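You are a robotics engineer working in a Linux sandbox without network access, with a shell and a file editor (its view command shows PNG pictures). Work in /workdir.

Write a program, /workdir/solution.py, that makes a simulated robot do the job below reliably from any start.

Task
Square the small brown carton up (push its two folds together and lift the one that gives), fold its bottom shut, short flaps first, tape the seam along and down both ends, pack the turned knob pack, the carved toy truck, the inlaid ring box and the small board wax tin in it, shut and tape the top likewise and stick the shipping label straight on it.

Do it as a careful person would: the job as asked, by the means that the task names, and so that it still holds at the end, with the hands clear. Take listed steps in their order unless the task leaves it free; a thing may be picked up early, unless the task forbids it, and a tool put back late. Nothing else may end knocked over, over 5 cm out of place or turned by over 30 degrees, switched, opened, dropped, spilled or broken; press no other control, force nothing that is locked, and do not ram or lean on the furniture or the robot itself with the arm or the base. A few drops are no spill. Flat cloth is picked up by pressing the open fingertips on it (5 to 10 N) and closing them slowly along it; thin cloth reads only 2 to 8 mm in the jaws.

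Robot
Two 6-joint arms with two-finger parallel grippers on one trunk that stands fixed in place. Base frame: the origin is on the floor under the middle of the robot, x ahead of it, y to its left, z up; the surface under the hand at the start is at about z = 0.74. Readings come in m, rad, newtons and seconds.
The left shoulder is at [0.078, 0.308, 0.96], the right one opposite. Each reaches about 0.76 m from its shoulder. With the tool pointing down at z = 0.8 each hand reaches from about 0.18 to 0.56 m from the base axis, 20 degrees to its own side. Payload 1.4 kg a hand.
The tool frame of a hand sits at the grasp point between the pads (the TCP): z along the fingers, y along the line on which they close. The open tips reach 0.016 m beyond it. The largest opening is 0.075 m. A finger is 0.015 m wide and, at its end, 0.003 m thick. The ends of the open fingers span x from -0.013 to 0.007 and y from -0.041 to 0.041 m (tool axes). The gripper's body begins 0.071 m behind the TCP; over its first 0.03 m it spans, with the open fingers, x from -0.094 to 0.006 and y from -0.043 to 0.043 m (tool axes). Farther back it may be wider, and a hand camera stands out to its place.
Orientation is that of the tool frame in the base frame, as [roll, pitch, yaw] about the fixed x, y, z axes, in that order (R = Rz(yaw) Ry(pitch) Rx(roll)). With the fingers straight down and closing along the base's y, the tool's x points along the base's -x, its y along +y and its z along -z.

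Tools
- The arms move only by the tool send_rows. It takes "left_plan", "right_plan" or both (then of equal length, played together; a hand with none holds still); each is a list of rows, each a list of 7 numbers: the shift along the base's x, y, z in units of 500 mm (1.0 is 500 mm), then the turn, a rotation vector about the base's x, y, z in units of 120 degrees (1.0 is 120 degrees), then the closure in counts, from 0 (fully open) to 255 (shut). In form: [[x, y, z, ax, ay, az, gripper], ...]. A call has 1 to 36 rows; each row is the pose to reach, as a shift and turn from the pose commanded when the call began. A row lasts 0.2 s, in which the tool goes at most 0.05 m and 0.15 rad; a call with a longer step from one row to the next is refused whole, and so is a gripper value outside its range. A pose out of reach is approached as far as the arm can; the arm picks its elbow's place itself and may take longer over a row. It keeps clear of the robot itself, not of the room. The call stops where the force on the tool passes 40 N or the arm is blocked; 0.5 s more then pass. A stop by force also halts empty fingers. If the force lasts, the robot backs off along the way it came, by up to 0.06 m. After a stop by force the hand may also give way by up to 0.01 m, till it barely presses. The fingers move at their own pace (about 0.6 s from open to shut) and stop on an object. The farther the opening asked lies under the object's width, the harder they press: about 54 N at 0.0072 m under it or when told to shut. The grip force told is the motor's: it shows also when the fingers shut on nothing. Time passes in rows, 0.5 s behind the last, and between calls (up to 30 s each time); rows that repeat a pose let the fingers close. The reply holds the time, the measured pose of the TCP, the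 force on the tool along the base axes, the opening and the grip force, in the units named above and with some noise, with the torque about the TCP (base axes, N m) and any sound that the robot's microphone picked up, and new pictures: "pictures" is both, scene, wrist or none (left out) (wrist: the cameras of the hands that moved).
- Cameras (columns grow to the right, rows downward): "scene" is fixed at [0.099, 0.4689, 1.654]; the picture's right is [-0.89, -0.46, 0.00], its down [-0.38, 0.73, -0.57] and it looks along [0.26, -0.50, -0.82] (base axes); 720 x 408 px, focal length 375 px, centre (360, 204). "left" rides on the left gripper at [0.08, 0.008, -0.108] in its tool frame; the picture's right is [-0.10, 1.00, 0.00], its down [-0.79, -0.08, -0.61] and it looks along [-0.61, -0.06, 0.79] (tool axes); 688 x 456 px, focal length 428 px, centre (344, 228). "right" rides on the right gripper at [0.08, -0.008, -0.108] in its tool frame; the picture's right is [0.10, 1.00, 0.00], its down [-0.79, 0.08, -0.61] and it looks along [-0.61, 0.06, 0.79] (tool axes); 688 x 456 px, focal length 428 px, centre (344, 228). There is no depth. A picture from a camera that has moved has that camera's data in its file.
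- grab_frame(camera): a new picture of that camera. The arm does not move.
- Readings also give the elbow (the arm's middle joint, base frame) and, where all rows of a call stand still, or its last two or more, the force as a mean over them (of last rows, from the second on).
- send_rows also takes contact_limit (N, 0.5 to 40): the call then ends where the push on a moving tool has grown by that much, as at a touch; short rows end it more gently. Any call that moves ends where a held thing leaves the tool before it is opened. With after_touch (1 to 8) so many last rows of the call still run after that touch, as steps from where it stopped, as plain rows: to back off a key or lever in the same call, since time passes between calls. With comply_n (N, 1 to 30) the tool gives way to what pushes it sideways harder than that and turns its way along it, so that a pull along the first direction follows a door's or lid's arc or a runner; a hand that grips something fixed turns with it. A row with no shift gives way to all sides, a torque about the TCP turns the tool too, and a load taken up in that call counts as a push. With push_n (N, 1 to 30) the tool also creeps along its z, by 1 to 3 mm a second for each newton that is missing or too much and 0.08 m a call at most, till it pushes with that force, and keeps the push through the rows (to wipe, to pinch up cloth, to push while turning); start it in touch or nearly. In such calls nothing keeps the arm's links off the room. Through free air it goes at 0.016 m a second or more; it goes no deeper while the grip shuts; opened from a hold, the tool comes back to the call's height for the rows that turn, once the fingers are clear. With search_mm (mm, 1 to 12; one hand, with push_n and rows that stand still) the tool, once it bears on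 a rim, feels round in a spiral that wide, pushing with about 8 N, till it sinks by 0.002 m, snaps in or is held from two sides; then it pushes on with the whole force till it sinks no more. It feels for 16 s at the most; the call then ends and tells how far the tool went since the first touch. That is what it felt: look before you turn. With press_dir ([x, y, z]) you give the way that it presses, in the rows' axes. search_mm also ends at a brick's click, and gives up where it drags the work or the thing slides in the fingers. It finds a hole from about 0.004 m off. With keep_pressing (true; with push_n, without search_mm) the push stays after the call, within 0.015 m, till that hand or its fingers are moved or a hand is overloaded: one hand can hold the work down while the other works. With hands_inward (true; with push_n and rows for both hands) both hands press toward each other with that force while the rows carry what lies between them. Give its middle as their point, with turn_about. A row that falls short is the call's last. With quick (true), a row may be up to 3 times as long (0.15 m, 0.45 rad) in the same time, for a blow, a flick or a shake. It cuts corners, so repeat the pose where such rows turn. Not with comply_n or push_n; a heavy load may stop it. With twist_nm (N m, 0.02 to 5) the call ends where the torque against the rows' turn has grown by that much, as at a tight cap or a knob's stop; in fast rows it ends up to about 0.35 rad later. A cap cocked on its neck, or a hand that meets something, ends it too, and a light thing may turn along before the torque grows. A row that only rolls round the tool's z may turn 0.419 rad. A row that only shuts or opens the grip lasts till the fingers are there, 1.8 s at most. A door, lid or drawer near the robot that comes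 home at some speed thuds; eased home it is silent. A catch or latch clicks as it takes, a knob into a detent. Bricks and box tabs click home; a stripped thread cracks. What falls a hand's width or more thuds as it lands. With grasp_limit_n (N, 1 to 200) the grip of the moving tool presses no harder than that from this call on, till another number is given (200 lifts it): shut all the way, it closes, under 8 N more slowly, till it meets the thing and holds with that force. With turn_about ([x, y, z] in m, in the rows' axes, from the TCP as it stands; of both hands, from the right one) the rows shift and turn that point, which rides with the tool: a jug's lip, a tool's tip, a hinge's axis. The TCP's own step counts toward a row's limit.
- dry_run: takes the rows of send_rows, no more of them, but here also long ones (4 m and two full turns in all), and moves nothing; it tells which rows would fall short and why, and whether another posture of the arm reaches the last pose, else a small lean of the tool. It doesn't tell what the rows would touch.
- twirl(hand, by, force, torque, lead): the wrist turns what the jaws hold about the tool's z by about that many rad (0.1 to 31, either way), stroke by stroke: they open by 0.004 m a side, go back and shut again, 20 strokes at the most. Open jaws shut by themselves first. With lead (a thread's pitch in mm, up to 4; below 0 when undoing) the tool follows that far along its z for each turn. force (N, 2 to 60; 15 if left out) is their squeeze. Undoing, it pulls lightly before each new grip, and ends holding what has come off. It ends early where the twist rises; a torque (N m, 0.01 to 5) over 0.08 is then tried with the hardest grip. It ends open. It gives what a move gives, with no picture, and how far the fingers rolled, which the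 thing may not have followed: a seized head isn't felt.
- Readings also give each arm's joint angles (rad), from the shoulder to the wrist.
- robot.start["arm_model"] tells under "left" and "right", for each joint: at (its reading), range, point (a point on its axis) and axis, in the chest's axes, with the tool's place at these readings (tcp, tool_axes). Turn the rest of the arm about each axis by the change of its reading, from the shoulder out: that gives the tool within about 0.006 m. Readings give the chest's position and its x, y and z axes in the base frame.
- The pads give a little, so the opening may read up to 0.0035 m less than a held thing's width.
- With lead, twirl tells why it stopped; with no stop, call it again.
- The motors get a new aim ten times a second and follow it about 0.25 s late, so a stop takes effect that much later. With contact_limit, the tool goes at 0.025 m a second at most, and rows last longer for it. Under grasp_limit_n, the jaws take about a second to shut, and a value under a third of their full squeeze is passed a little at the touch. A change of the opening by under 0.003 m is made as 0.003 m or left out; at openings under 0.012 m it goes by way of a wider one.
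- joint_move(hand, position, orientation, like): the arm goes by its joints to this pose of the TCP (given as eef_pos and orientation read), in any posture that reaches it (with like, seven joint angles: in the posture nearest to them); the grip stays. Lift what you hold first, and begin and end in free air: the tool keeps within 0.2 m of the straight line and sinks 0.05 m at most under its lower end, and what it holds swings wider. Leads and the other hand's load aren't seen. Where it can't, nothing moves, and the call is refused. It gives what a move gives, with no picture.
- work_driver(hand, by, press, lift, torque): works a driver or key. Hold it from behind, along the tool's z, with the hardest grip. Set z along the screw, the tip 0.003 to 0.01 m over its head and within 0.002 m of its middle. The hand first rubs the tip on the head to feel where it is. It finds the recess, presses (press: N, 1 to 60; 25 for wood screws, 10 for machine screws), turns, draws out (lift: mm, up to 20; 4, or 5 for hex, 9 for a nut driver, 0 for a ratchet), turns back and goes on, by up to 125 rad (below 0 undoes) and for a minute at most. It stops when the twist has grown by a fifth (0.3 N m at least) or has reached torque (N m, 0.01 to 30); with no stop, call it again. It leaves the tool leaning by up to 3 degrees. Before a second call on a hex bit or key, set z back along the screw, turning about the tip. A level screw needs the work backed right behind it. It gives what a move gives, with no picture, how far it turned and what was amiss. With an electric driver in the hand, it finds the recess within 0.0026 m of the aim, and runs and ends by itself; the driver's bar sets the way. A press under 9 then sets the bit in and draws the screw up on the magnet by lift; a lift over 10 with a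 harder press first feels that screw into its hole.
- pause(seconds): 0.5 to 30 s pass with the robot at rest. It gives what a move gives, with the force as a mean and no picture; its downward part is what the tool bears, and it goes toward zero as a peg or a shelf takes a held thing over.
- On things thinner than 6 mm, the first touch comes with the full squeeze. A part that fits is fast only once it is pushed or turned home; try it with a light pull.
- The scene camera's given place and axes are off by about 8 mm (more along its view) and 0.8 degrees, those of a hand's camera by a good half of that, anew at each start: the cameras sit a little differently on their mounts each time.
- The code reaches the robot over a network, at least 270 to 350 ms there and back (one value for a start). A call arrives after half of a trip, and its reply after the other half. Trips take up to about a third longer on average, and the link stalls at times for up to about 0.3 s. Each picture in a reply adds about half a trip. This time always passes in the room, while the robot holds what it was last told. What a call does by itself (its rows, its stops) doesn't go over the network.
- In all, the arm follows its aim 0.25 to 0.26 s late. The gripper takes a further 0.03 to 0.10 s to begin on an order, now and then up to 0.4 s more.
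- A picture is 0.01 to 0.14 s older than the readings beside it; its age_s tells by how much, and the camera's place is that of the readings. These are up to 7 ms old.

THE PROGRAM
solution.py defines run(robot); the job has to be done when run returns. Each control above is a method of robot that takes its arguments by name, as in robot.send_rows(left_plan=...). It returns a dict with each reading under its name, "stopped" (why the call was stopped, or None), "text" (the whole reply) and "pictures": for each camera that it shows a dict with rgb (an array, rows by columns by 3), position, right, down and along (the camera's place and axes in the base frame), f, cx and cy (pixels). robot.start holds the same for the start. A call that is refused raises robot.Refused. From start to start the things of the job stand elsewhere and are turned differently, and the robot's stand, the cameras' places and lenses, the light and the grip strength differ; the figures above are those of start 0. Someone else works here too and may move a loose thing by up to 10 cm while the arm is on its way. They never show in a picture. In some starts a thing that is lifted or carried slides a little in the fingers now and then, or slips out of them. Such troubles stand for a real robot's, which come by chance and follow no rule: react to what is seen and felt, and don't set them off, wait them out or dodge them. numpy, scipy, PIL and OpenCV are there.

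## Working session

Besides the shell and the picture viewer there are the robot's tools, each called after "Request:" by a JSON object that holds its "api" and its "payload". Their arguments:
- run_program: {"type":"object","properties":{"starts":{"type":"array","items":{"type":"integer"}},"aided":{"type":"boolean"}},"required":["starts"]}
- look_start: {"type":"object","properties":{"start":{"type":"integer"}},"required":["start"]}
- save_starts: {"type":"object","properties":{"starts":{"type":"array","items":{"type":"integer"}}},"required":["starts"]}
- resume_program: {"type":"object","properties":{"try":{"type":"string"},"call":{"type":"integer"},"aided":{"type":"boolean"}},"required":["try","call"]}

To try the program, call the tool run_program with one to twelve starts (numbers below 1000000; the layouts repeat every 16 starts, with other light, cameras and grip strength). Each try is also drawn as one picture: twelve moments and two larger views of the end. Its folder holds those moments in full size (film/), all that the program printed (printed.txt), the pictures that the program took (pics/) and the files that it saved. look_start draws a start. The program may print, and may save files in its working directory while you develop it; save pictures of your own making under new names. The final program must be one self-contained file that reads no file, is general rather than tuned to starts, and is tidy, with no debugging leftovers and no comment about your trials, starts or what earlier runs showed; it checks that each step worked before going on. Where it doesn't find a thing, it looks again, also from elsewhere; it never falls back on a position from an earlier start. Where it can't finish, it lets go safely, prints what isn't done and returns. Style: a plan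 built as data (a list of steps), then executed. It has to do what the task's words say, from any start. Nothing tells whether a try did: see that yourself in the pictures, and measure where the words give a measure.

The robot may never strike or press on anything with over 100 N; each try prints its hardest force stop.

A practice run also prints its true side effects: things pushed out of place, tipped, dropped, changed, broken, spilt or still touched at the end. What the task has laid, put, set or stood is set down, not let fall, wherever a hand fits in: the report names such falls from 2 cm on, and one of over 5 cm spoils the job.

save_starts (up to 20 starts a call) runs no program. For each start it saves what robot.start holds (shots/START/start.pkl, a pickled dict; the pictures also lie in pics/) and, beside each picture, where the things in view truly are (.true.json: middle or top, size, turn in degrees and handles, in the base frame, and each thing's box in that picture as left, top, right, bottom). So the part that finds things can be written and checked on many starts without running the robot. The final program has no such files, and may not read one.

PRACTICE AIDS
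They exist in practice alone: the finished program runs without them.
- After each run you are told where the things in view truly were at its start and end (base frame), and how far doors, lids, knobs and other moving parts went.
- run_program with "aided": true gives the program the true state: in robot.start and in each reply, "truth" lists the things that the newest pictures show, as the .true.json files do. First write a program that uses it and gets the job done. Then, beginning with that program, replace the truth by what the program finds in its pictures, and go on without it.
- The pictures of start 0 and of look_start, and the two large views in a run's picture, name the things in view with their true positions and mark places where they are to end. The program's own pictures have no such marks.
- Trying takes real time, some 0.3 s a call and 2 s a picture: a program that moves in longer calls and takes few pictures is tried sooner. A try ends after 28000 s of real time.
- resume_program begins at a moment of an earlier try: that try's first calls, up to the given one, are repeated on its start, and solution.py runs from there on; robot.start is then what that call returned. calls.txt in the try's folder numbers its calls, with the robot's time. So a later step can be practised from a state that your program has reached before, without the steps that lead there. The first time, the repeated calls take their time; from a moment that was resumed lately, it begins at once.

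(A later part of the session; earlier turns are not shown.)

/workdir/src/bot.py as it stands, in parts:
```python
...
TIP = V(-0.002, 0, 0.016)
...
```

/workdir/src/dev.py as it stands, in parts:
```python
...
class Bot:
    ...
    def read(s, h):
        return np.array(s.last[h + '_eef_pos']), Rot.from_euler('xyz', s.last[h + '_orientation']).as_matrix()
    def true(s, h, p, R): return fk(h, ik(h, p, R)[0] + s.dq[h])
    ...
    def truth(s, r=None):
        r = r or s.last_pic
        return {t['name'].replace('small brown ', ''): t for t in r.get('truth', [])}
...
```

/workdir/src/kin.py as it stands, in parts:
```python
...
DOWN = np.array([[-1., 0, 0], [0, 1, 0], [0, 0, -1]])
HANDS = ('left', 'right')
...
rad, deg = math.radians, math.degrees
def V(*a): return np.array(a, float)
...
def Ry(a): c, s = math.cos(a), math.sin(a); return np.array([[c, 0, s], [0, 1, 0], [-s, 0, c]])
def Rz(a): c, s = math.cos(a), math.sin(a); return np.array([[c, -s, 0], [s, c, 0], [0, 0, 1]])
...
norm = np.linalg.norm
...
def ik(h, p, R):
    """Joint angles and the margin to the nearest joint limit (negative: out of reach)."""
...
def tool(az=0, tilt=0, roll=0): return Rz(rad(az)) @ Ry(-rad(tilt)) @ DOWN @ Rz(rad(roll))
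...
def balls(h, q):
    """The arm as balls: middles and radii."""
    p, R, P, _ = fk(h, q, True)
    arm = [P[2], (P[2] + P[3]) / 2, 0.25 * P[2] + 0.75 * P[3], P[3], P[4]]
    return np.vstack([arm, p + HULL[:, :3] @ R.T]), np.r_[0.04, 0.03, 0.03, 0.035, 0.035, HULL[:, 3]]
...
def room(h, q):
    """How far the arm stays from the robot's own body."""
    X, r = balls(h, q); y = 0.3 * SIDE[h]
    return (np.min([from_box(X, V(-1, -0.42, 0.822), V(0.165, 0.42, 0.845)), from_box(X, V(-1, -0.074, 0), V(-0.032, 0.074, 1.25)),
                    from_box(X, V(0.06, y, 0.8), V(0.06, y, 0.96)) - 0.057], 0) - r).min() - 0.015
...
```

View /workdir/pics/a.png

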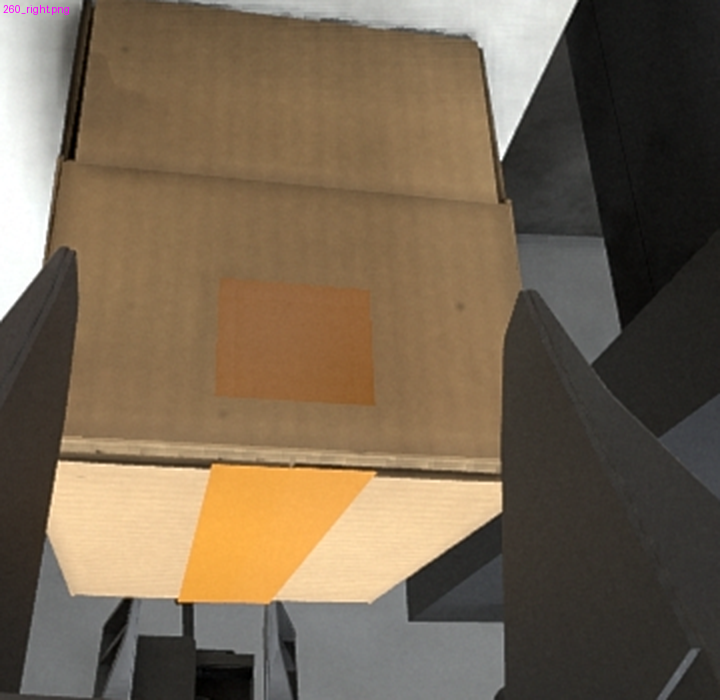

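```bash
cd /workdir; cat > tools/heard.py <<'E'
import pickle,sys
L=pickle.load(open(f'/workdir/runs/{sys.argv[1]}/log.pkl','rb'))
for r in L:
    h=[l for l in r['text'].split('\n') if 'heard' in l]
    if h: print(r['n'],r.get('time_s'),h)
E
python3 tools/heard.py 043_start9; cat src/vis0.py; cat tools/cal1.py; cat runs/043_start9/pics/260_right.json
```

```text
157 348.5 ['heard: rip']
159 350.8 ['heard: rip']
161 353.1 ['heard: rip']
165 361.4 ['heard: rip, rip']
167 364.2 ['heard: rip']
176 375.8 ['heard: snap']
187 397.1 ['heard: rip']
195 418.4 ['heard: snap']
CL, CW, CH, CT = 0.22, 0.15, 0.101, 0.0035
FL_LONG, FL_SHORT, SLOT = 0.0755, 0.0755, 0.0035
def carton_boxes(skew, flaps):
    """Boxes (centre, axes, half) in the front wall's frame (origin on its outer face). flaps: bottom F,R,B,L then top F,R,B,L."""
    c, s = math.cos(skew), math.sin(skew)
    P = [V(-CL / 2, 0, CT), V(CL / 2, 0, CT)]
    P += [P[1] + CW * V(c, 0, s), P[0] + CW * V(c, 0, s)]
    out = []; Y = V(0, 1, 0)
    for i in range(4):
        a, b = P[i], P[(i + 1) % 4]; w = np.linalg.norm(b - a); u = (b - a) / w
        n = np.cross(u, Y); long = i % 2 == 0
        hh = CH / 2 if long else CH / 2 - CT
        out.append(((a + b) / 2 - n * CT / 2, np.c_[u, Y, n], V(w / 2, hh, CT / 2)))
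        for k, sg in enumerate((-1, 1)):
            f = flaps[4 * k + i]; ln = FL_LONG if long else FL_SHORT
            d = sg * Y * math.cos(f) + n * math.sin(f); m = n * math.cos(f) - sg * Y * math.sin(f)
            out.append(((a + b) / 2 + sg * hh * Y + d * ln / 2 - m * CT / 2, np.c_[u, d, m], V(w / 2 - SLOT, ln / 2, CT / 2)))
    return out
def placed(boxes, R, t): return [(R @ c + t, R @ A, h) for c, A, h in boxes]
SIGNS = np.array([[a, b, c] for a in (-1, 1) for b in (-1, 1) for c in (-1, 1)], float)
EDGES = [(i, j) for i in range(8) for j in range(i) if bin(i ^ j).count('1') == 1]
def corners(boxes): return np.array([c + (SIGNS * h) @ A.T for c, A, h in boxes])
class View:
    def __init__(s, pic):
        s.rgb = pic['rgb']; s.f = pic['f']; s.c = V(pic['cx'] - 0.5, pic['cy'] - 0.5)
        u, _, vt = np.linalg.svd(np.array([pic['right'], pic['down'], pic['along']]).T)
        s.R = u @ vt; s.p = V(*pic['position'])
    def px(s, X):
        v = (np.asarray(X) - s.p) @ s.R
        return v[..., :2] / np.maximum(v[..., 2:], 0.01) * s.f + s.c
    def ray(s, uv):
        uv = (np.asarray(uv, float) - s.c) / s.f
        return np.concatenate([uv, np.ones_like(uv[..., :1])], -1) @ s.R.T
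    def on_z(s, uv, z):
        d = s.ray(uv)
        return s.p + d * ((z - s.p[2]) / d[..., 2:])
def ray_hits(o, D, boxes):
    """Least t at which each ray o + t D meets a box (inf: none)."""
    best = np.full(len(D), np.inf)
    for c, A, h in boxes:
        oo = (o - c) @ A; dd = D @ A; dd[np.abs(dd) < 1e-9] = 1e-9
        a = (-h - oo) / dd; b = (h - oo) / dd
        t0 = np.minimum(a, b).max(1); t1 = np.maximum(a, b).min(1)
        best = np.where((t0 < t1) & (t0 > 0), np.minimum(best, t0), best)
    return best
def outline(view, boxes, gap=0.008):
    """Samples on the outline: (box, corner i, corner j, share), outward normals."""
    C = corners(boxes); S = []
    for b in range(len(boxes)):
        for i, j in EDGES:
            n = int(np.linalg.norm(C[b, i] - C[b, j]) / gap)
            S += [(b, i, j, (k + 0.5) / n) for k in range(n)]
    S = np.array(S); ix = S[:, :3].astype(int)
    A, B = C[ix[:, 0], ix[:, 1]], C[ix[:, 0], ix[:, 2]]
    X = A + (B - A) * S[:, 3:]; uv = view.px(X); d = view.px(X + (B - A) * 0.01) - uv
    d /= np.linalg.norm(d, axis=1)[:, None] + 1e-9; n = d[:, ::-1] * [1, -1]
    hit = lambda k: np.isfinite(ray_hits(view.p, view.ray(uv + n * k), boxes))
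    a, b, a2, b2 = hit(0.15), hit(-0.15), hit(4), hit(-4)
    ok = (a != b) & (a2 == a) & (b2 == b) & (((X - view.p) @ view.R[:, 2]) > 0.03)
    n[a] *= -1
    return S[ok], n[ok]
def at(boxes, S):
    C = corners(boxes); ix = S[:, :3].astype(int)
    return C[ix[:, 0], ix[:, 1]] * (1 - S[:, 3:]) + C[ix[:, 0], ix[:, 2]] * S[:, 3:]
def seek(field, uv, n, reach, w=3):
    """Offset along n of the step from 1 to 0 in field (nan: unknown)."""
    k = np.arange(-reach - w, reach + w + 1)
    g = (uv[:, None] + n[:, None] * k[None, :, None]).astype('float32')
    prof = cv2.remap(field, g[..., 0], g[..., 1], cv2.INTER_LINEAR, borderMode=cv2.BORDER_CONSTANT, borderValue=np.nan)
    m = 2 * reach + 1
    sc = sum(prof[:, w - j:w - j + m] - prof[:, w + j:w + j + m] for j in range(1, w + 1)) / w
    sc = np.nan_to_num(sc, nan=-1)
    i = np.argmax(sc - 0.3 * np.abs(k[w:-w]) / reach, 1).clip(1, m - 2); r = np.arange(len(uv))
    a, b, c = sc[r, i - 1], sc[r, i], sc[r, i + 1]
    return i - reach + np.clip(0.5 * (c - a) / np.maximum(2 * b - a - c, 1e-3), -1, 1), (b > 0.5) & (np.minimum(a, c) > 0)
import sys, pickle
exec(open('src/base0.py').read()); exec(open('src/vis0.py').read())
from scipy.optimize import least_squares
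run=sys.argv[1]
L=pickle.load(open(run+'/log.pkl','rb'))
T={t['name'].replace('small brown ',''):t for r in L for t in r.get('truth',[])}
a=V(*T['carton left wall']['centre']);b=V(*T['carton back wall']['centre']);yaw=math.atan2(*(b-a)[1::-1])
R=Rz(yaw);t=a-R@V(-0.035,0,0);t[2]=0.74
B=placed(carton_boxes(rad(2),[0]*8),R,t)
P=[]
for r in L[1:]:
    for c,p in (r.get('pictures') or {}).items():
        v=View(p);v.cam=c;v.r=r;P.append(v)
masks={}
for c in('left','right'):
    st=np.array([p.rgb.max(2) for p in P if p.cam==c]); m=(np.percentile(st,70,axis=0)<80).astype('uint8')
    masks[c]=cv2.dilate(m,np.ones((7,7),'uint8'))>0
out=[];ims=[]
for v in P:
    f=v.rgb.astype('float32')+1;gray=f[(f.min(2)>120)&(f.max(2)/f.min(2)<1.25)].mean(0);f/=gray
    f=cv2.GaussianBlur(f,(0,0),0.7)
    c=(f[...,0]-f[...,2])/f.sum(2);h=(f[...,0]-f[...,1])/(f[...,0]-f[...,2]+1e-6)
    F=np.clip(c/0.2,0,1);F[c>0.32]=np.nan
    if v.cam in masks:F[masks[v.cam]]=np.nan
    v.F=F;v.R0=v.R.copy();v.p0=v.p.copy()
def setv(v,x): v.R=rotv(x[3:])@v.R0;v.p=v.p0+x[:3]
def setq(v,x):
    h=v.cam;K=Kin(L[0]['arm_model'][h],V(0,0,.96));q=np.array(v.r[h+'_joint angles'])[[0,1,3,4,5,6]]
    p0,R0=K.fk(q);p1,R1=K.fk(q+x[:6]);D=R1@R0.T
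    v.R=D@v.R0@rotv(x[9:12]);v.p=p1+D@(v.p0-p0)+v.R@x[6:9]
def fit(Vs,setf,x,sig,reaches):
    x0=x.copy()
    for reach in reaches:
        D=[]
        for v in Vs:
            setf(v,x);S,n=outline(v,B);X=at(B,S);uv=v.px(X);d,ok=seek(v.F,uv,n,reach)
            D.append((X[ok],n[ok],(uv+n*d[:,None])[ok]))
        def res(y):
            o=[]
            for v,(X,n,u) in zip(Vs,D): setf(v,y);o.append(((v.px(X)-u)*n).sum(1))
            return np.concatenate(o+[(y-x0)/sig])
        r=least_squares(res,x,loss='cauchy',f_scale=max(1,reach/6),max_nfev=8,x_scale=sig);x=r.x
    for v in Vs:setf(v,x)
    return x,r.fun[:-len(x)],r
for h in('right','left'):
    Vs=[v for v in P if v.cam==h]
    x,f,_=fit(Vs,setq,np.zeros(12),np.r_[[0.05]*6,[0.003]*3,[0.005]*3],[60,60,40,25,15,8,5])
    print(h,'dq',np.round(np.degrees(x[:6]),2),'mount',np.round(x[6:9]*1000,1),np.round(np.degrees(x[9:]),2),'med',np.median(np.abs(f)))
    for v in Vs:
        setq(v,x);R0,p0=v.R0,v.p0;v.R0=v.R.copy();v.p0=v.p.copy()
        y,f,r=fit([v],setv,np.zeros(6),np.r_[[0.01]*3,[0.03]*3],[15,8,5,4])
        sd=np.sqrt(np.diag(np.linalg.inv(r.jac.T@r.jac)))
        q=np.array(v.r[h+'_joint angles'])[[0,1,3,4,5,6]]
        print('  ',len(f),'%.2f'%np.median(np.abs(f)),np.round(y[:3]*1000),np.round(np.degrees(y[3:]),1),'sd %.1f'%np.degrees(sd[3:].max()),np.round(q,1))
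        out.append((h,q,p0,R0,v.p,v.R,r.jac.T@r.jac,v.r))
        im=v.rgb.copy();S,n=outline(v,B,0.003)
        for u in v.px(at(B,S)):cv2.circle(im,tuple(np.round(u).astype(int)),1,(255,0,255),-1)
        ims.append(im)
v=P[0];y,f,r=fit([v],setv,np.zeros(6),np.r_[[0.008]*3,[0.014]*3],[15,8,5,4]);print('scene',np.round(y[:3]*1000),np.round(np.degrees(y[3:]),1),np.median(np.abs(f)))
cv2.imwrite('pics/a.png',np.vstack([np.hstack(ims[k:k+2]) for k in(0,4,18)])[...,::-1])
pickle.dump(out,open(run+'/cal.pkl','wb'))
{"position": [0.3589, -0.5058, 0.9969], "right": [-0.9988, -0.021, 0.0445], "down": [0.0316, 0.4193, 0.9073], "along": [-0.0377, 0.9077, -0.4181], "f": 428.3, "cx": 344.0, "cy": 228.0, "age_s": 0.028}
```

```bash
cd /workdir; cat > /tmp/f3.py <<'E'
exec(open('src/kin.py').read())
import itertools,pickle
U=V(0,0,1); ROLLER=V(0.151,-0.052,0.029); REV=DOWN@Rz(math.pi); TIP=V(-0.002,0,0.016)
def gunR(d,i):
    i=rad(i); x=-d*math.cos(i)-U*math.sin(i); y=-d*math.sin(i)+U*math.cos(i); return np.array([x,y,np.cross(x,y)]).T
GB=np.array([[.151,-.052,.015,.016],[.151,-.052,.043,.016],[.1,-.025,.02,.025],[.04,.008,.029,.06],[-.04,-.018,.029,.02],[-.08,-.018,.029,.02],[-.12,-.018,.029,.02],[-.15,-.018,.029,.02]])
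def gap(A,B): return (norm(A[0][:,None]-B[0][None],axis=2)-A[1][:,None]-B[1][None]).min()
for run,n in (('036_start9',159),('036_start9',157),('040_start9',179),('038_start9',161)):
    r=[r for r in pickle.load(open(f'runs/{run}/log.pkl','rb')) if r['n']==n][0]
    B=[balls(h,ik(h,V(*r[h+'_eef_pos']),Rot.from_euler('xyz',r[h+'_orientation']).as_matrix())[0]) for h in HANDS]
    print(run,n,round(gap(*B),3))
g=V(-0.048,-0.018,0.025)
for rim in (0.92,0.848):
 for cx,cy in ((0.35,-0.1),(0.35,-0.17),(0.43,-0.1),(0.43,-0.17)):
  for az in (90,105,120):
    d=Rz(rad(az))[:,0]; far=V(d[1],-d[0],0); c=V(cx,cy,rim); out=[]
    for i in (10,25,40,50):
        RB=[];GG=[];m=9
        for s,z in ((0,.012),(.06,.012),(.115,.012),(.126,-.055)):
            R=gunR(d,i); ro=c+d*s+U*z; q,mm=ik('right',ro+R@(g-ROLLER),R@REV); m=min(m,mm,room('right',q)+0.08); RB.append(balls('right',q)); GG.append((ro+(GB[:,:3]-ROLLER)@R.T,GB[:,3]))
        if m<0.08: out.append(f'{i}: --'); continue
        RB=np.vstack([b[0] for b in RB]),np.hstack([b[1] for b in RB]); GG=np.vstack([b[0] for b in GG]),np.hstack([b[1] for b in GG]); best=(-1,)
        for psi,le,ro in itertools.product((0,15,30,45,60,90),(15,30,45,60,75),(-90,-45,0,45,90)):
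            R=tool(az-180-psi,le,ro); p=c+d*0.075+far*0.052-R@TIP; q,mm=ik('left',p,R)
            if mm<0.08: continue
            L=balls('left',q)
            if (L[0][:-1,2]-L[1][:-1]).min()<min(rim,0.85): continue
            best=max(best,(round(min(gap(L,RB)-0.03,gap((L[0][:-1],L[1][:-1]),GG))*1000),psi,le,ro))
        out.append(f'{i}: {best}')
    print(rim,cx,cy,az,' | '.join(out))
E
python3 /tmp/f3.py
```

```text
036_start9 159 0.015
036_start9 157 0.046
040_start9 179 0.043
038_start9 161 0.076
0.92 0.35 -0.1 90 10: (-1,) | 25: (-1,) | 40: (-1,) | 50: (-1,)
0.92 0.35 -0.1 105 10: (28, 45, 60, -45) | 25: (13, 30, 75, -45) | 40: (-1,) | 50: (8, 30, 75, -90)
0.92 0.35 -0.1 120 10: (37, 45, 75, -45) | 25: (47, 45, 75, -45) | 40: (26, 30, 75, -45) | 50: (38, 45, 75, -45)
0.92 0.35 -0.17 90 10: (-1,) | 25: (-1,) | 40: (-1,) | 50: (-1,)
0.92 0.35 -0.17 105 10: (22, 45, 60, -45) | 25: (1, 30, 75, -45) | 40: (5, 30, 75, -45) | 50: (20, 45, 75, -90)
0.92 0.35 -0.17 120 10: (46, 60, 75, -45) | 25: (48, 45, 75, -45) | 40: (49, 45, 75, -45) | 50: (52, 60, 75, -90)
0.92 0.43 -0.1 90 10: (-1,) | 25: (-1,) | 40: (-1,) | 50: (-1,)
0.92 0.43 -0.1 105 10: (-1, 30, 75, 0) | 25: (-1,) | 40: (-1,) | 50: (-1,)
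0.92 0.43 -0.1 120 10: (37, 45, 75, -45) | 25: (16, 45, 75, 0) | 40: (12, 30, 75, -45) | 50: (21, 45, 75, -45)
0.92 0.43 -0.17 90 10: (-1,) | 25: (-1,) | 40: (-1,) | 50: (-1,)
0.92 0.43 -0.17 105 10: (4, 30, 75, -45) | 25: (-1,) | 40: (-1,) | 50: (8, 30, 75, -90)
0.92 0.43 -0.17 120 10: (37, 45, 75, -45) | 25: (29, 45, 75, 0) | 40: (35, 45, 75, -45) | 50: (42, 45, 75, -45)
0.848 0.35 -0.1 90 10: -- | 25: (-1,) | 40: (-1,) | 50: (-1,)
0.848 0.35 -0.1 105 10: -- | 25: (10, 45, 45, -45) | 40: (1, 45, 45, -45) | 50: (-1,)
0.848 0.35 -0.1 120 10: -- | 25: -- | 40: (28, 60, 60, -90) | 50: (25, 60, 60, -90)
0.848 0.35 -0.17 90 10: -- | 25: (-1,) | 40: (-1,) | 50: (-1,)
0.848 0.35 -0.17 105 10: -- | 25: (10, 45, 45, -45) | 40: (0, 30, 45, -45) | 50: (-1,)
0.848 0.35 -0.17 120 10: -- | 25: -- | 40: (28, 60, 60, -90) | 50: (35, 60, 60, -90)
0.848 0.43 -0.1 90 10: -- | 25: (-1,) | 40: (-1,) | 50: (-1,)
0.848 0.43 -0.1 105 10: -- | 25: (-1,) | 40: (-1,) | 50: (-1,)
0.848 0.43 -0.1 120 10: -- | 25: (10, 45, 45, -45) | 40: (0, 30, 45, -45) | 50: (11, 45, 60, -90)
0.848 0.43 -0.17 90 10: (-1,) | 25: (-1,) | 40: (-1,) | 50: (-1,)
0.848 0.43 -0.17 105 10: -- | 25: (-1,) | 40: (-1,) | 50: (-1,)
0.848 0.43 -0.17 120 10: -- | 25: -- | 40: (0, 30, 45, -45) | 50: (13, 45, 45, -45)
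```

```bash
cd /workdir; cat > /tmp/f4.py <<'E'
exec(open('/tmp/f3.py').read().split('for run,n')[0])
g=V(-0.048,-0.018,0.025)
for tau in (0,18):
 G=Ry(-rad(tau))@REV
 for az in (115,125,135):
  print('tau',tau,'az',az)
  for cx in (0.32,0.38,0.44):
   o=f'  {cx}'
   for cy in (-0.22,-0.15,-0.08):
    o+=f' | {cy}:'
    for rim in (0.92,0.848):
        d=Rz(rad(az))[:,0]; far=V(d[1],-d[0],0); c=V(cx,cy,rim)
        RB=[];GG=[];m=9;w=None
        for s,z,i in ((-.16,-.055,88),(-.126,-.055,88),(-.126,0,88),(-.08,.012,75),(0,.012,60),(.06,.012,52),(.115,.012,50),(.126,-.055,50),(.17,-.055,55)):
            R=gunR(d,i); ro=c+d*s+U*z; q,mm=ik('right',ro+R@(g-ROLLER),R@G); mm=min(mm,room('right',q)+0.08)
            if mm<m: m=mm; w=s
            if 0<=s<.15: RB.append(balls('right',q)); GG.append((ro+(GB[:,:3]-ROLLER)@R.T,GB[:,3]))
        if m<0.08: o+=f' x{w:+.2f}          '; continue
        RB=np.vstack([b[0] for b in RB]),np.hstack([b[1] for b in RB]); GG=np.vstack([b[0] for b in GG]),np.hstack([b[1] for b in GG]); best=(-99,0,0,0)
        for psi,le,ro in itertools.product((30,45,60,75,90),(30,45,60,75),(-90,-45,0)):
            R=tool(az-180-psi,le,ro); p=c+d*0.07+far*0.055-R@TIP; q,mm=ik('left',p,R)
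            if mm<0.08: continue
            L=balls('left',q)
            if (L[0][:-1,2]-L[1][:-1]).min()<min(rim,0.845): continue
            best=max(best,(round(min(gap(L,RB)-0.045,gap((L[0][:-1],L[1][:-1]),GG))*1000),psi,le,ro))
        o+=' %3d(%2d,%2d,%3d)'%best+' '
   print(o)
E
python3 /tmp/f4.py
```

```text
tau 0 az 115
  0.32 | -0.22:  57(60,75,-45)   36(60,60,-90)  | -0.15:  44(45,75,-45)   33(60,60,-90)  | -0.08:  19(45,75,  0)   18(60,60,-90) 
  0.38 | -0.22:  46(45,75,-45)   16(45,45,-45)  | -0.15:  33(45,75,-45)   11(45,45,-45)  | -0.08:  10(45,75,  0)    5(30,45,-45) 
  0.44 | -0.22:  31(30,75,-45)    3(30,45,-45)  | -0.15:  24(45,75,-45)   -1(30,45,-45)  | -0.08:   5(30,75,-90)   -7(30,45,-45) 
tau 0 az 125
  0.32 | -0.22:  64(75,75,-45)   60(75,60,-90)  | -0.15:  57(60,75,-45)   59(75,60,-90)  | -0.08:  47(60,75,-90)   43(75,60,-90) 
  0.38 | -0.22:  57(60,75,-45)   36(60,60,-90)  | -0.15:  57(60,75,-45)   36(60,60,-90)  | -0.08:  40(45,75,-45)   29(60,60,-90) 
  0.44 | -0.22:  46(45,75,-45)   16(45,45,-45)  | -0.15:  46(45,75,-45)   16(45,45,-45)  | -0.08:  32(45,75,-45)   12(45,45,-45) 
tau 0 az 135
  0.32 | -0.22:  67(75,75,-90)  x+0.13           | -0.15: x+0.17           x+0.17           | -0.08: x+0.17           x+0.17          
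  0.38 | -0.22:  67(75,75,-90)  x+0.13           | -0.15:  67(75,75,-90)   60(75,60,-90)  | -0.08:  57(60,75,-45)   60(75,60,-90) 
  0.44 | -0.22:  57(60,75,-45)  x+0.13           | -0.15:  57(60,75,-45)   36(60,60,-90)  | -0.08:  57(60,75,-45)   36(60,60,-90) 
tau 18 az 115
  0.32 | -0.22:  57(60,75,-45)   36(60,60,-90)  | -0.15:  41(45,75,-45)   33(60,60,-90)  | -0.08:  11(30,75,-45)   18(60,60,-90) 
  0.38 | -0.22:  46(45,75,-45)   16(45,45,-45)  | -0.15:  25(30,75,-45)   10(45,60,-90)  | -0.08:   1(30,75,-45)   -5(30,45,-45) 
  0.44 | -0.22:  31(30,75,-45)    5(30,45,-45)  | -0.15:  17(30,75,-45)   -2(30,45,-45)  | -0.08:  -3(30,75,-45)  -20(30,60,-90) 
tau 18 az 125
  0.32 | -0.22:  64(75,75,-45)   60(75,60,-90)  | -0.15:  57(60,75,-45)   60(75,60,-90)  | -0.08:  49(60,75,-90)   45(75,60,-90) 
  0.38 | -0.22:  57(60,75,-45)   36(60,60,-90)  | -0.15:  57(60,75,-45)   36(60,60,-90)  | -0.08:  33(45,75,-45)   29(60,60,-90) 
  0.44 | -0.22:  46(45,75,-45)   16(45,45,-45)  | -0.15:  46(45,75,-45)   16(45,45,-45)  | -0.08:  24(30,75,-45)   10(45,60,-90) 
tau 18 az 135
  0.32 | -0.22: x+0.17           x+0.17           | -0.15: x+0.17           x+0.17           | -0.08: x+0.17           x+0.17          
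  0.38 | -0.22:  67(75,75,-90)   60(75,60,-90)  | -0.15:  67(75,75,-90)   60(75,60,-90)  | -0.08:  57(60,75,-45)   60(75,60,-90) 
  0.44 | -0.22:  57(60,75,-45)   36(60,60,-90)  | -0.15:  57(60,75,-45)   36(60,60,-90)  | -0.08:  57(60,75,-45)   36(60,60,-90) 
```

```bash
cd /workdir; cat src/e8.py src/e9.py src/e10.py; cat runs/025_start9/printed.txt | cut -c1-150 | tail -22; for r in 019 020 021 022 023 024; do echo $r; grep -n "make(robot)" runs/${r}_start9/solution.py | tail -2 | head -1; grep "return Dev" runs/${r}_start9/solution.py; done
```

```text
def make(robot): return Dev(robot, 9, ('017_start9', 31))
def main(b):
    b.frame((0.489, -0.120, 0.74), -93); W, F = b.W, b.F
    Rr = b.C @ Ry(rad(25)) @ Rz(rad(90)) @ DOWN
    def arc(a, f=0, y=-30, out=0):
        r = rad(a); return Way(W(110 + 150 * math.cos(r) + (6 + out) * math.sin(r) - 4, y, max(4, 3 + 150 * math.sin(r) - out * math.cos(r) - 18)), Rr, F=F(-f * math.sin(r) - f * 0.5, 0, f * math.cos(r) * 0.5))
    b.move(right=Way(W(190, -30, 150)), hold=1)
    b.move(left=Way(W(65, -172, 8), F=F(2, -5, -7)), step=0.01, hold=1)
    b.move(left=Way(b.left.pose()[0], F=(0, 0, -8)), step=0.01, hold=1)
    b.pic()
    b.move(right=Way(W(190, -60, 150)), hold=1)
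    if 'carton' in b.T: b.frame((*b.T['carton']['centre'][:2], 0.74), b.T['carton']['yaw'])
    Rr = b.C @ Ry(rad(25)) @ Rz(rad(90)) @ DOWN
    for top in (128, 134):
        b.move(right=[arc(a, 2) for a in np.arange(75, top + 1, 5)] + [arc(top, 2)], step=0.015, hold=2)
        b.move(right=[arc(a, 0) for a in np.arange(top, 72, -5)], step=0.015, hold=4)
    b.move(right=Way(), hold=30)
def run(robot):
    rng = np.random.default_rng(1); out = []
    rd = lambda r, h: (np.array(r[h + '_eef_pos']), Rot.from_euler('xyz', r[h + '_orientation']).as_matrix())
    cmd = {h: rd(robot.start, h) for h in HANDS}
    row = lambda h, p, R: [*map(float, (p - cmd[h][0]) / 0.5), *map(float, logR(R @ cmd[h][1].T) / rad(120)), 255]
    goal = {'left': (V(0.35, 0.3, 1.0), tool(0, 45)), 'right': (V(0.2, -0.65, 1.05), tool(-70, 45))}
    r = robot.send_rows(**{h + '_plan': [row(h, cmd[h][0] + (goal[h][0] - cmd[h][0]) * k, rotv(logR(goal[h][1] @ cmd[h][1].T) * k) @ cmd[h][1]) for k in np.arange(1, 21) / 20] for h in HANDS})
    cmd = goal; h = 'left'; q0 = ik(h, *goal[h])[0]
    t0 = time.time()
    for k in range(260):
        while True:
            p = V(rng.uniform(0.12, 0.42), rng.uniform(-0.3, 0.4), rng.uniform(0.75, 1.08))
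            R = tool(rng.uniform(-100, 40), rng.uniform(0, 100), rng.uniform(-120, 120))
            q, m = ik(h, p, R)
            if m < 0.05: continue
            P = fk(h, q, True)[2]; cam = p + R @ V(0.08, 0, -0.108)
            if min(P[3][0], P[4][0], cam[0], p[0]) < 0.26 and min(P[3][2], P[4][2], cam[2]) > 0.77: break
        qm = q0.copy(); qm[0] = q[0]; qm[4:] = q[4:]
        way = [fk(h, q0 + (qm - q0) * j / 6) for j in range(1, 7)] + [fk(h, qm + (q - qm) * j / 30) for j in range(1, 31)]
        try: r = robot.dry_run(left_plan=[row(h, *w) for w in way])
        except robot.Refused as e: print(e); continue
        out.append((way, {a: b for a, b in r.items() if a != 'pictures'}))
        if k < 4: print({a: b for a, b in r.items() if a != 'pictures'}.keys(), r['text'][:330])
    pickle.dump(out, open('id.pkl', 'wb'))
def make(robot): return Dev(robot, 9, ('022_start9', 44))
def pinch(C, rho, g, roll):
    z = V(1, 0, 0); x = V(0, -1, 0)
    return C @ Rx(rad(rho)) @ np.c_[x, np.cross(z, x), z] @ Ry(rad(-g)) @ Rz(rad(roll))
O3 = V(0, 0, 0)
def main(b):
    b.frame((0.491, -0.127, 0.74), -96); W, F = b.W, b.F
    R = pinch(b.C, -18, 45, 180)
    b.move(left=Way(W(-100, -150, 280), None, 120), right=Way(V(0.36, -0.42, 0.99), tool(-20, 30), joints=True))
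    b.move(left=Way(W(-80, -190, 200), R, 120, pt=O3, joints=True))
    b.move(left=Way(W(-45, -165, 156), R, pt=O3), hold=1); b.settle('left')
    b.pic('left')
    b.move(left=Way(W(8, -114, 155), R, pt=O3), step=0.015, hold=1)
    b.move(left=Way(grip=255, pt=O3), hold=3)
    def at(x, y, yaw, a, r, up=0):
        C = Rz(rad(yaw)); low = 0.126 * math.sin(rad(a)) + 0.0785 * math.cos(rad(a))
        return Way(V(x, y, 0.74 + low + up) + C @ Rx(rad(-a)) @ V(0, -0.114, 0.077), pinch(C, r, 45, 180), pt=O3)
    b.move(left=at(0.40, -0.125, -90, 0, -18), step=0.015, hold=1)
    for a, r in ((20, -25), (40, -42), (60, -66), (75, -80), (90, -90)):
        b.move(left=at(0.40 - a / 90 * 0.05, -0.125, -90, a, r), step=0.015, hold=1)
    b.pic()
    b.move(left=Way(grip=120, pt=O3), hold=3)
    p, R = b.left.goal(O3)
    b.move(left=Way(p - R[:, 2] * 0.06, pt=O3), hold=1)
    b.pic()
#45 l [-96 -153 286] F[-1 0 -1] gap 40.1 r [306 -98 250] F[-1 1 1] bb=-1 bt=-1 lb=1 lt=1 lW=87 rb=-0 rW=87 c[491 -127 742] -96 t0
#46 l [-77 -191 207] F[2 0 -1] gap 40.1 bb=-1 bt=-1 lb=1 lt=1 lW=87 rb=-0 rW=87 c[491 -127 742] -96 t0
#47 l [-42 -166 164] F[-1 -1 3] gap 40.1 bb=-1 bt=-1 lb=1 lt=1 lW=87 rb=-0 rW=87 c[491 -127 742] -96 t0
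#48 l [-34 -156 153] F[0 -0 2] gap 40.1 bb=-1 bt=-1 lb=1 lt=1 lW=87 rb=-0 rW=87 c[491 -127 742] -96 t0
#49 l [-32 -155 154] F[-1 -1 2] gap 40.1 bb=-1 bt=-1 lb=1 lt=1 lW=87 rb=-0 rW=87 c[491 -127 742] -96 t0
#51 l [12 -115 165] F[-1 -1 1] gap 40.1 bb=-1 bt=-1 lb=1 lt=1 lW=87 rb=-0 rW=87 c[491 -127 742] -96 t0
#52 l [16 -111 180] F[-0 -0 1] gap 2.6 bb=-11 bt=-1 lb=1 lt=1 lW=86 rb=-0 rW=86 c[486 -127 744] -96 t3
#53 l [25 -201 177] F[1 2 -0] gap 2.6 bb=-13 bt=-1 lb=1 lW=85 rb=-0 rW=85 c[401 -110 742] -90 t1
#54 l [20 -182 234] F[1 -0 -3] gap 2.6 bb=-5 bt=-1 lb=1 lW=85 rb=-0 rW=85 c[361 -104 782] -90 t20
#55 l [16 -151 277] F[-1 -1 -2] gap 2.6 bb=-3 bt=-1 lb=1 lW=84 rb=-0 rW=84 c[328 -103 821] -89 t39
#56 l [12 -116 289] F[-2 -2 -3] gap 2.6 bb=-3 bt=-1 lb=1 lW=84 rb=-0 rW=84 c[285 -100 858] -90 t63
#57 l [9 -88 275] F[-1 -2 -2] gap 2.6 bb=-3 bt=-1 lb=1 lW=84 rb=-0 rW=84 c[275 -99 870] -90 t77
#58 l [7 -63 249] F[-4 -4 -3] gap 2.6 bb=-1 bt=-1 lb=1 lW=84 rb=-0 rW=84 c[278 -100 872] -90 t88
#60 l [7 -63 249] F[-3 -4 -1] gap 39.6 bb=-1 bt=-1 lb=1 lt=1 lW=83 rb=-0 rW=83 c[279 -99 866] -90 t90
#61 l [-34 -66 285] F[-0 0 -1] gap 39.6 bb=-1 bt=-1 lb=1 lt=1 lW=83 rb=-0 rW=83 c[279 -99 866] -90 t90
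019
020
206:    b = make(robot)
def make(robot): return Dev(robot, 9, ('018_start9', 41))
021
206:    b = make(robot)
def make(robot): return Dev(robot, 9, ('020_start9', 43))
022
206:    b = make(robot)
def make(robot): return Dev(robot, 9, ('020_start9', 43))
023
206:    b = make(robot)
def make(robot): return Dev(robot, 9, ('022_start9', 45))
024
206:    b = make(robot)
def make(robot): return Dev(robot, 9, ('022_start9', 49))
```

```bash
cd /workdir; cat > tools/truth.py <<'E'
import json,glob,numpy as np,math
XE=[.242,.18,.297,.166,.345,.184,.242,.28,.30,.226,.23,.2,.195,.184,.16,.2]
def things(k):
    T={}
    for f in glob.glob(f'/workdir/shots/{k}/pics/*.true.json'):
        for t in json.load(open(f))['things']: T[t['name'].replace('small brown ','')]=t
    return T
E
python3 - <<'E'
exec(open('tools/truth.py').read()); exec(open('src/kin.py').read())
for k in range(16):
    T=things(k); c=T.get('carton')
    if not c: print(k,'no carton',list(T)); continue
    C=Rz(rad(c['yaw'])); O=V(*c['centre'])
    def loc(t): return np.round((C.T@(V(*t['centre'])-O))[:2]*1000).astype(int)
    f=T.get('label feeder'); o=f"{k:2d} xe {XE[k]:.3f} c {c['centre'][:2]} {c['yaw']:.0f}"
    if f:
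        P=np.array([C.T@(V(*f['centre'])+Rz(rad(f['yaw']))@V(a*.06,b*.059,0)-O) for a in(-1,1) for b in(-1,1)])*1000
        o+=f" feeder {f['centre'][:2]} {f['yaw']:.0f} loc {loc(f)} xmax {P[:,0].max():.0f} y@ {P[P[:,0].argmax(),1]:.0f}"
    g=T.get('red tape gun'); 
    if g: o+=f" gun {g['centre'][:2]} {g['yaw']:.0f}"
    pin=O+C@V(.045,-.112,0); o+=f" pin-xe {1000*(pin[0]-XE[k]):.0f}"
    l=T.get('carton leaflet')
    if l: o+=f" leaf {l['centre'][:2]} {l['yaw']:.0f} {l['size']}"
    print(o)
E
```

```text
 0 xe 0.242 c [0.506, -0.221] -89 feeder [0.619, 0.038] -102 loc [-257  118] xmax -185 y@ 161 pin-xe 153
1 no carton ['turned knob pack', 'carton inside', 'carved toy truck', 'inlaid ring box', 'small board wax tin', 'shipping label', 'carton left wall', 'carton front top flap', 'carton left top flap', 'carton front bottom flap', 'carton left bottom flap', 'carton back wall', 'carton back top flap', 'carton back bottom flap', 'label feeder', 'carton leaflet']
 2 xe 0.297 c [0.523, -0.255] -116 pin-xe 106
3 no carton ['turned knob pack', 'carton inside', 'carved toy truck', 'inlaid ring box', 'small board wax tin', 'shipping label', 'carton left wall', 'carton left top flap', 'carton front top flap', 'carton left bottom flap', 'carton front bottom flap', 'carton back wall', 'carton back top flap', 'carton back bottom flap', 'label feeder', 'carton leaflet']
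4 no carton ['turned knob pack', 'carton inside', 'carved toy truck', 'inlaid ring box', 'small board wax tin', 'shipping label', 'carton back bottom flap', 'carton back wall', 'carton front bottom flap', 'carton left bottom flap', 'carton left wall', 'carton back top flap', 'carton front top flap', 'carton left top flap']
 5 xe 0.184 c [0.365, -0.21] -100 feeder [0.545, 0.077] -101 loc [-314  127] xmax -253 y@ 185 pin-xe 63
 6 xe 0.242 c [0.414, -0.129] -28 feeder [0.554, 0.063] -108 loc [ 33 235] xmax 102 y@ 186 pin-xe 159
 7 xe 0.280 c [0.423, -0.136] -75 pin-xe 46
8 no carton ['turned knob pack', 'carton inside', 'carved toy truck', 'inlaid ring box', 'small board wax tin', 'shipping label', 'carton back bottom flap', 'carton front bottom flap', 'carton left bottom flap', 'carton back wall', 'carton left wall', 'carton back top flap', 'carton front top flap', 'carton left top flap', 'label feeder']
 9 xe 0.226 c [0.464, -0.133] -95 feeder [0.599, 0.095] -115 loc [-239  115] xmax -162 y@ 150 pin-xe 123
10 xe 0.230 c [0.448, -0.163] 2 feeder [0.613, 0.066] -125 loc [173 223] xmax 256 y@ 236 gun [0.459, -0.375] 2 pin-xe 267
11 no carton ['turned knob pack', 'carton inside', 'carved toy truck', 'inlaid ring box', 'small board wax tin', 'shipping label', 'carton left wall', 'carton left top flap', 'carton front top flap', 'carton left bottom flap', 'carton front bottom flap', 'carton back wall', 'carton back top flap', 'carton back bottom flap', 'label feeder']
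12 no carton ['turned knob pack', 'carton inside', 'carved toy truck', 'inlaid ring box', 'small board wax tin', 'shipping label', 'carton left top flap', 'carton left wall', 'carton front top flap', 'carton left bottom flap', 'carton front bottom flap', 'carton back top flap', 'carton back wall', 'carton back bottom flap', 'label feeder', 'red tape gun']
13 xe 0.184 c [0.418, -0.194] -73 feeder [0.531, 0.025] -59 loc [-176  172] xmax -104 y@ 129 pin-xe 140
14 xe 0.160 c [0.316, -0.078] -58 feeder [0.523, 0.168] -102 loc [-99 306] xmax -15 y@ 307 pin-xe 85
15 xe 0.200 c [0.437, -0.09] -100 feeder [0.622, 0.133] -103 loc [-252  143] xmax -189 y@ 199 pin-xe 119
```

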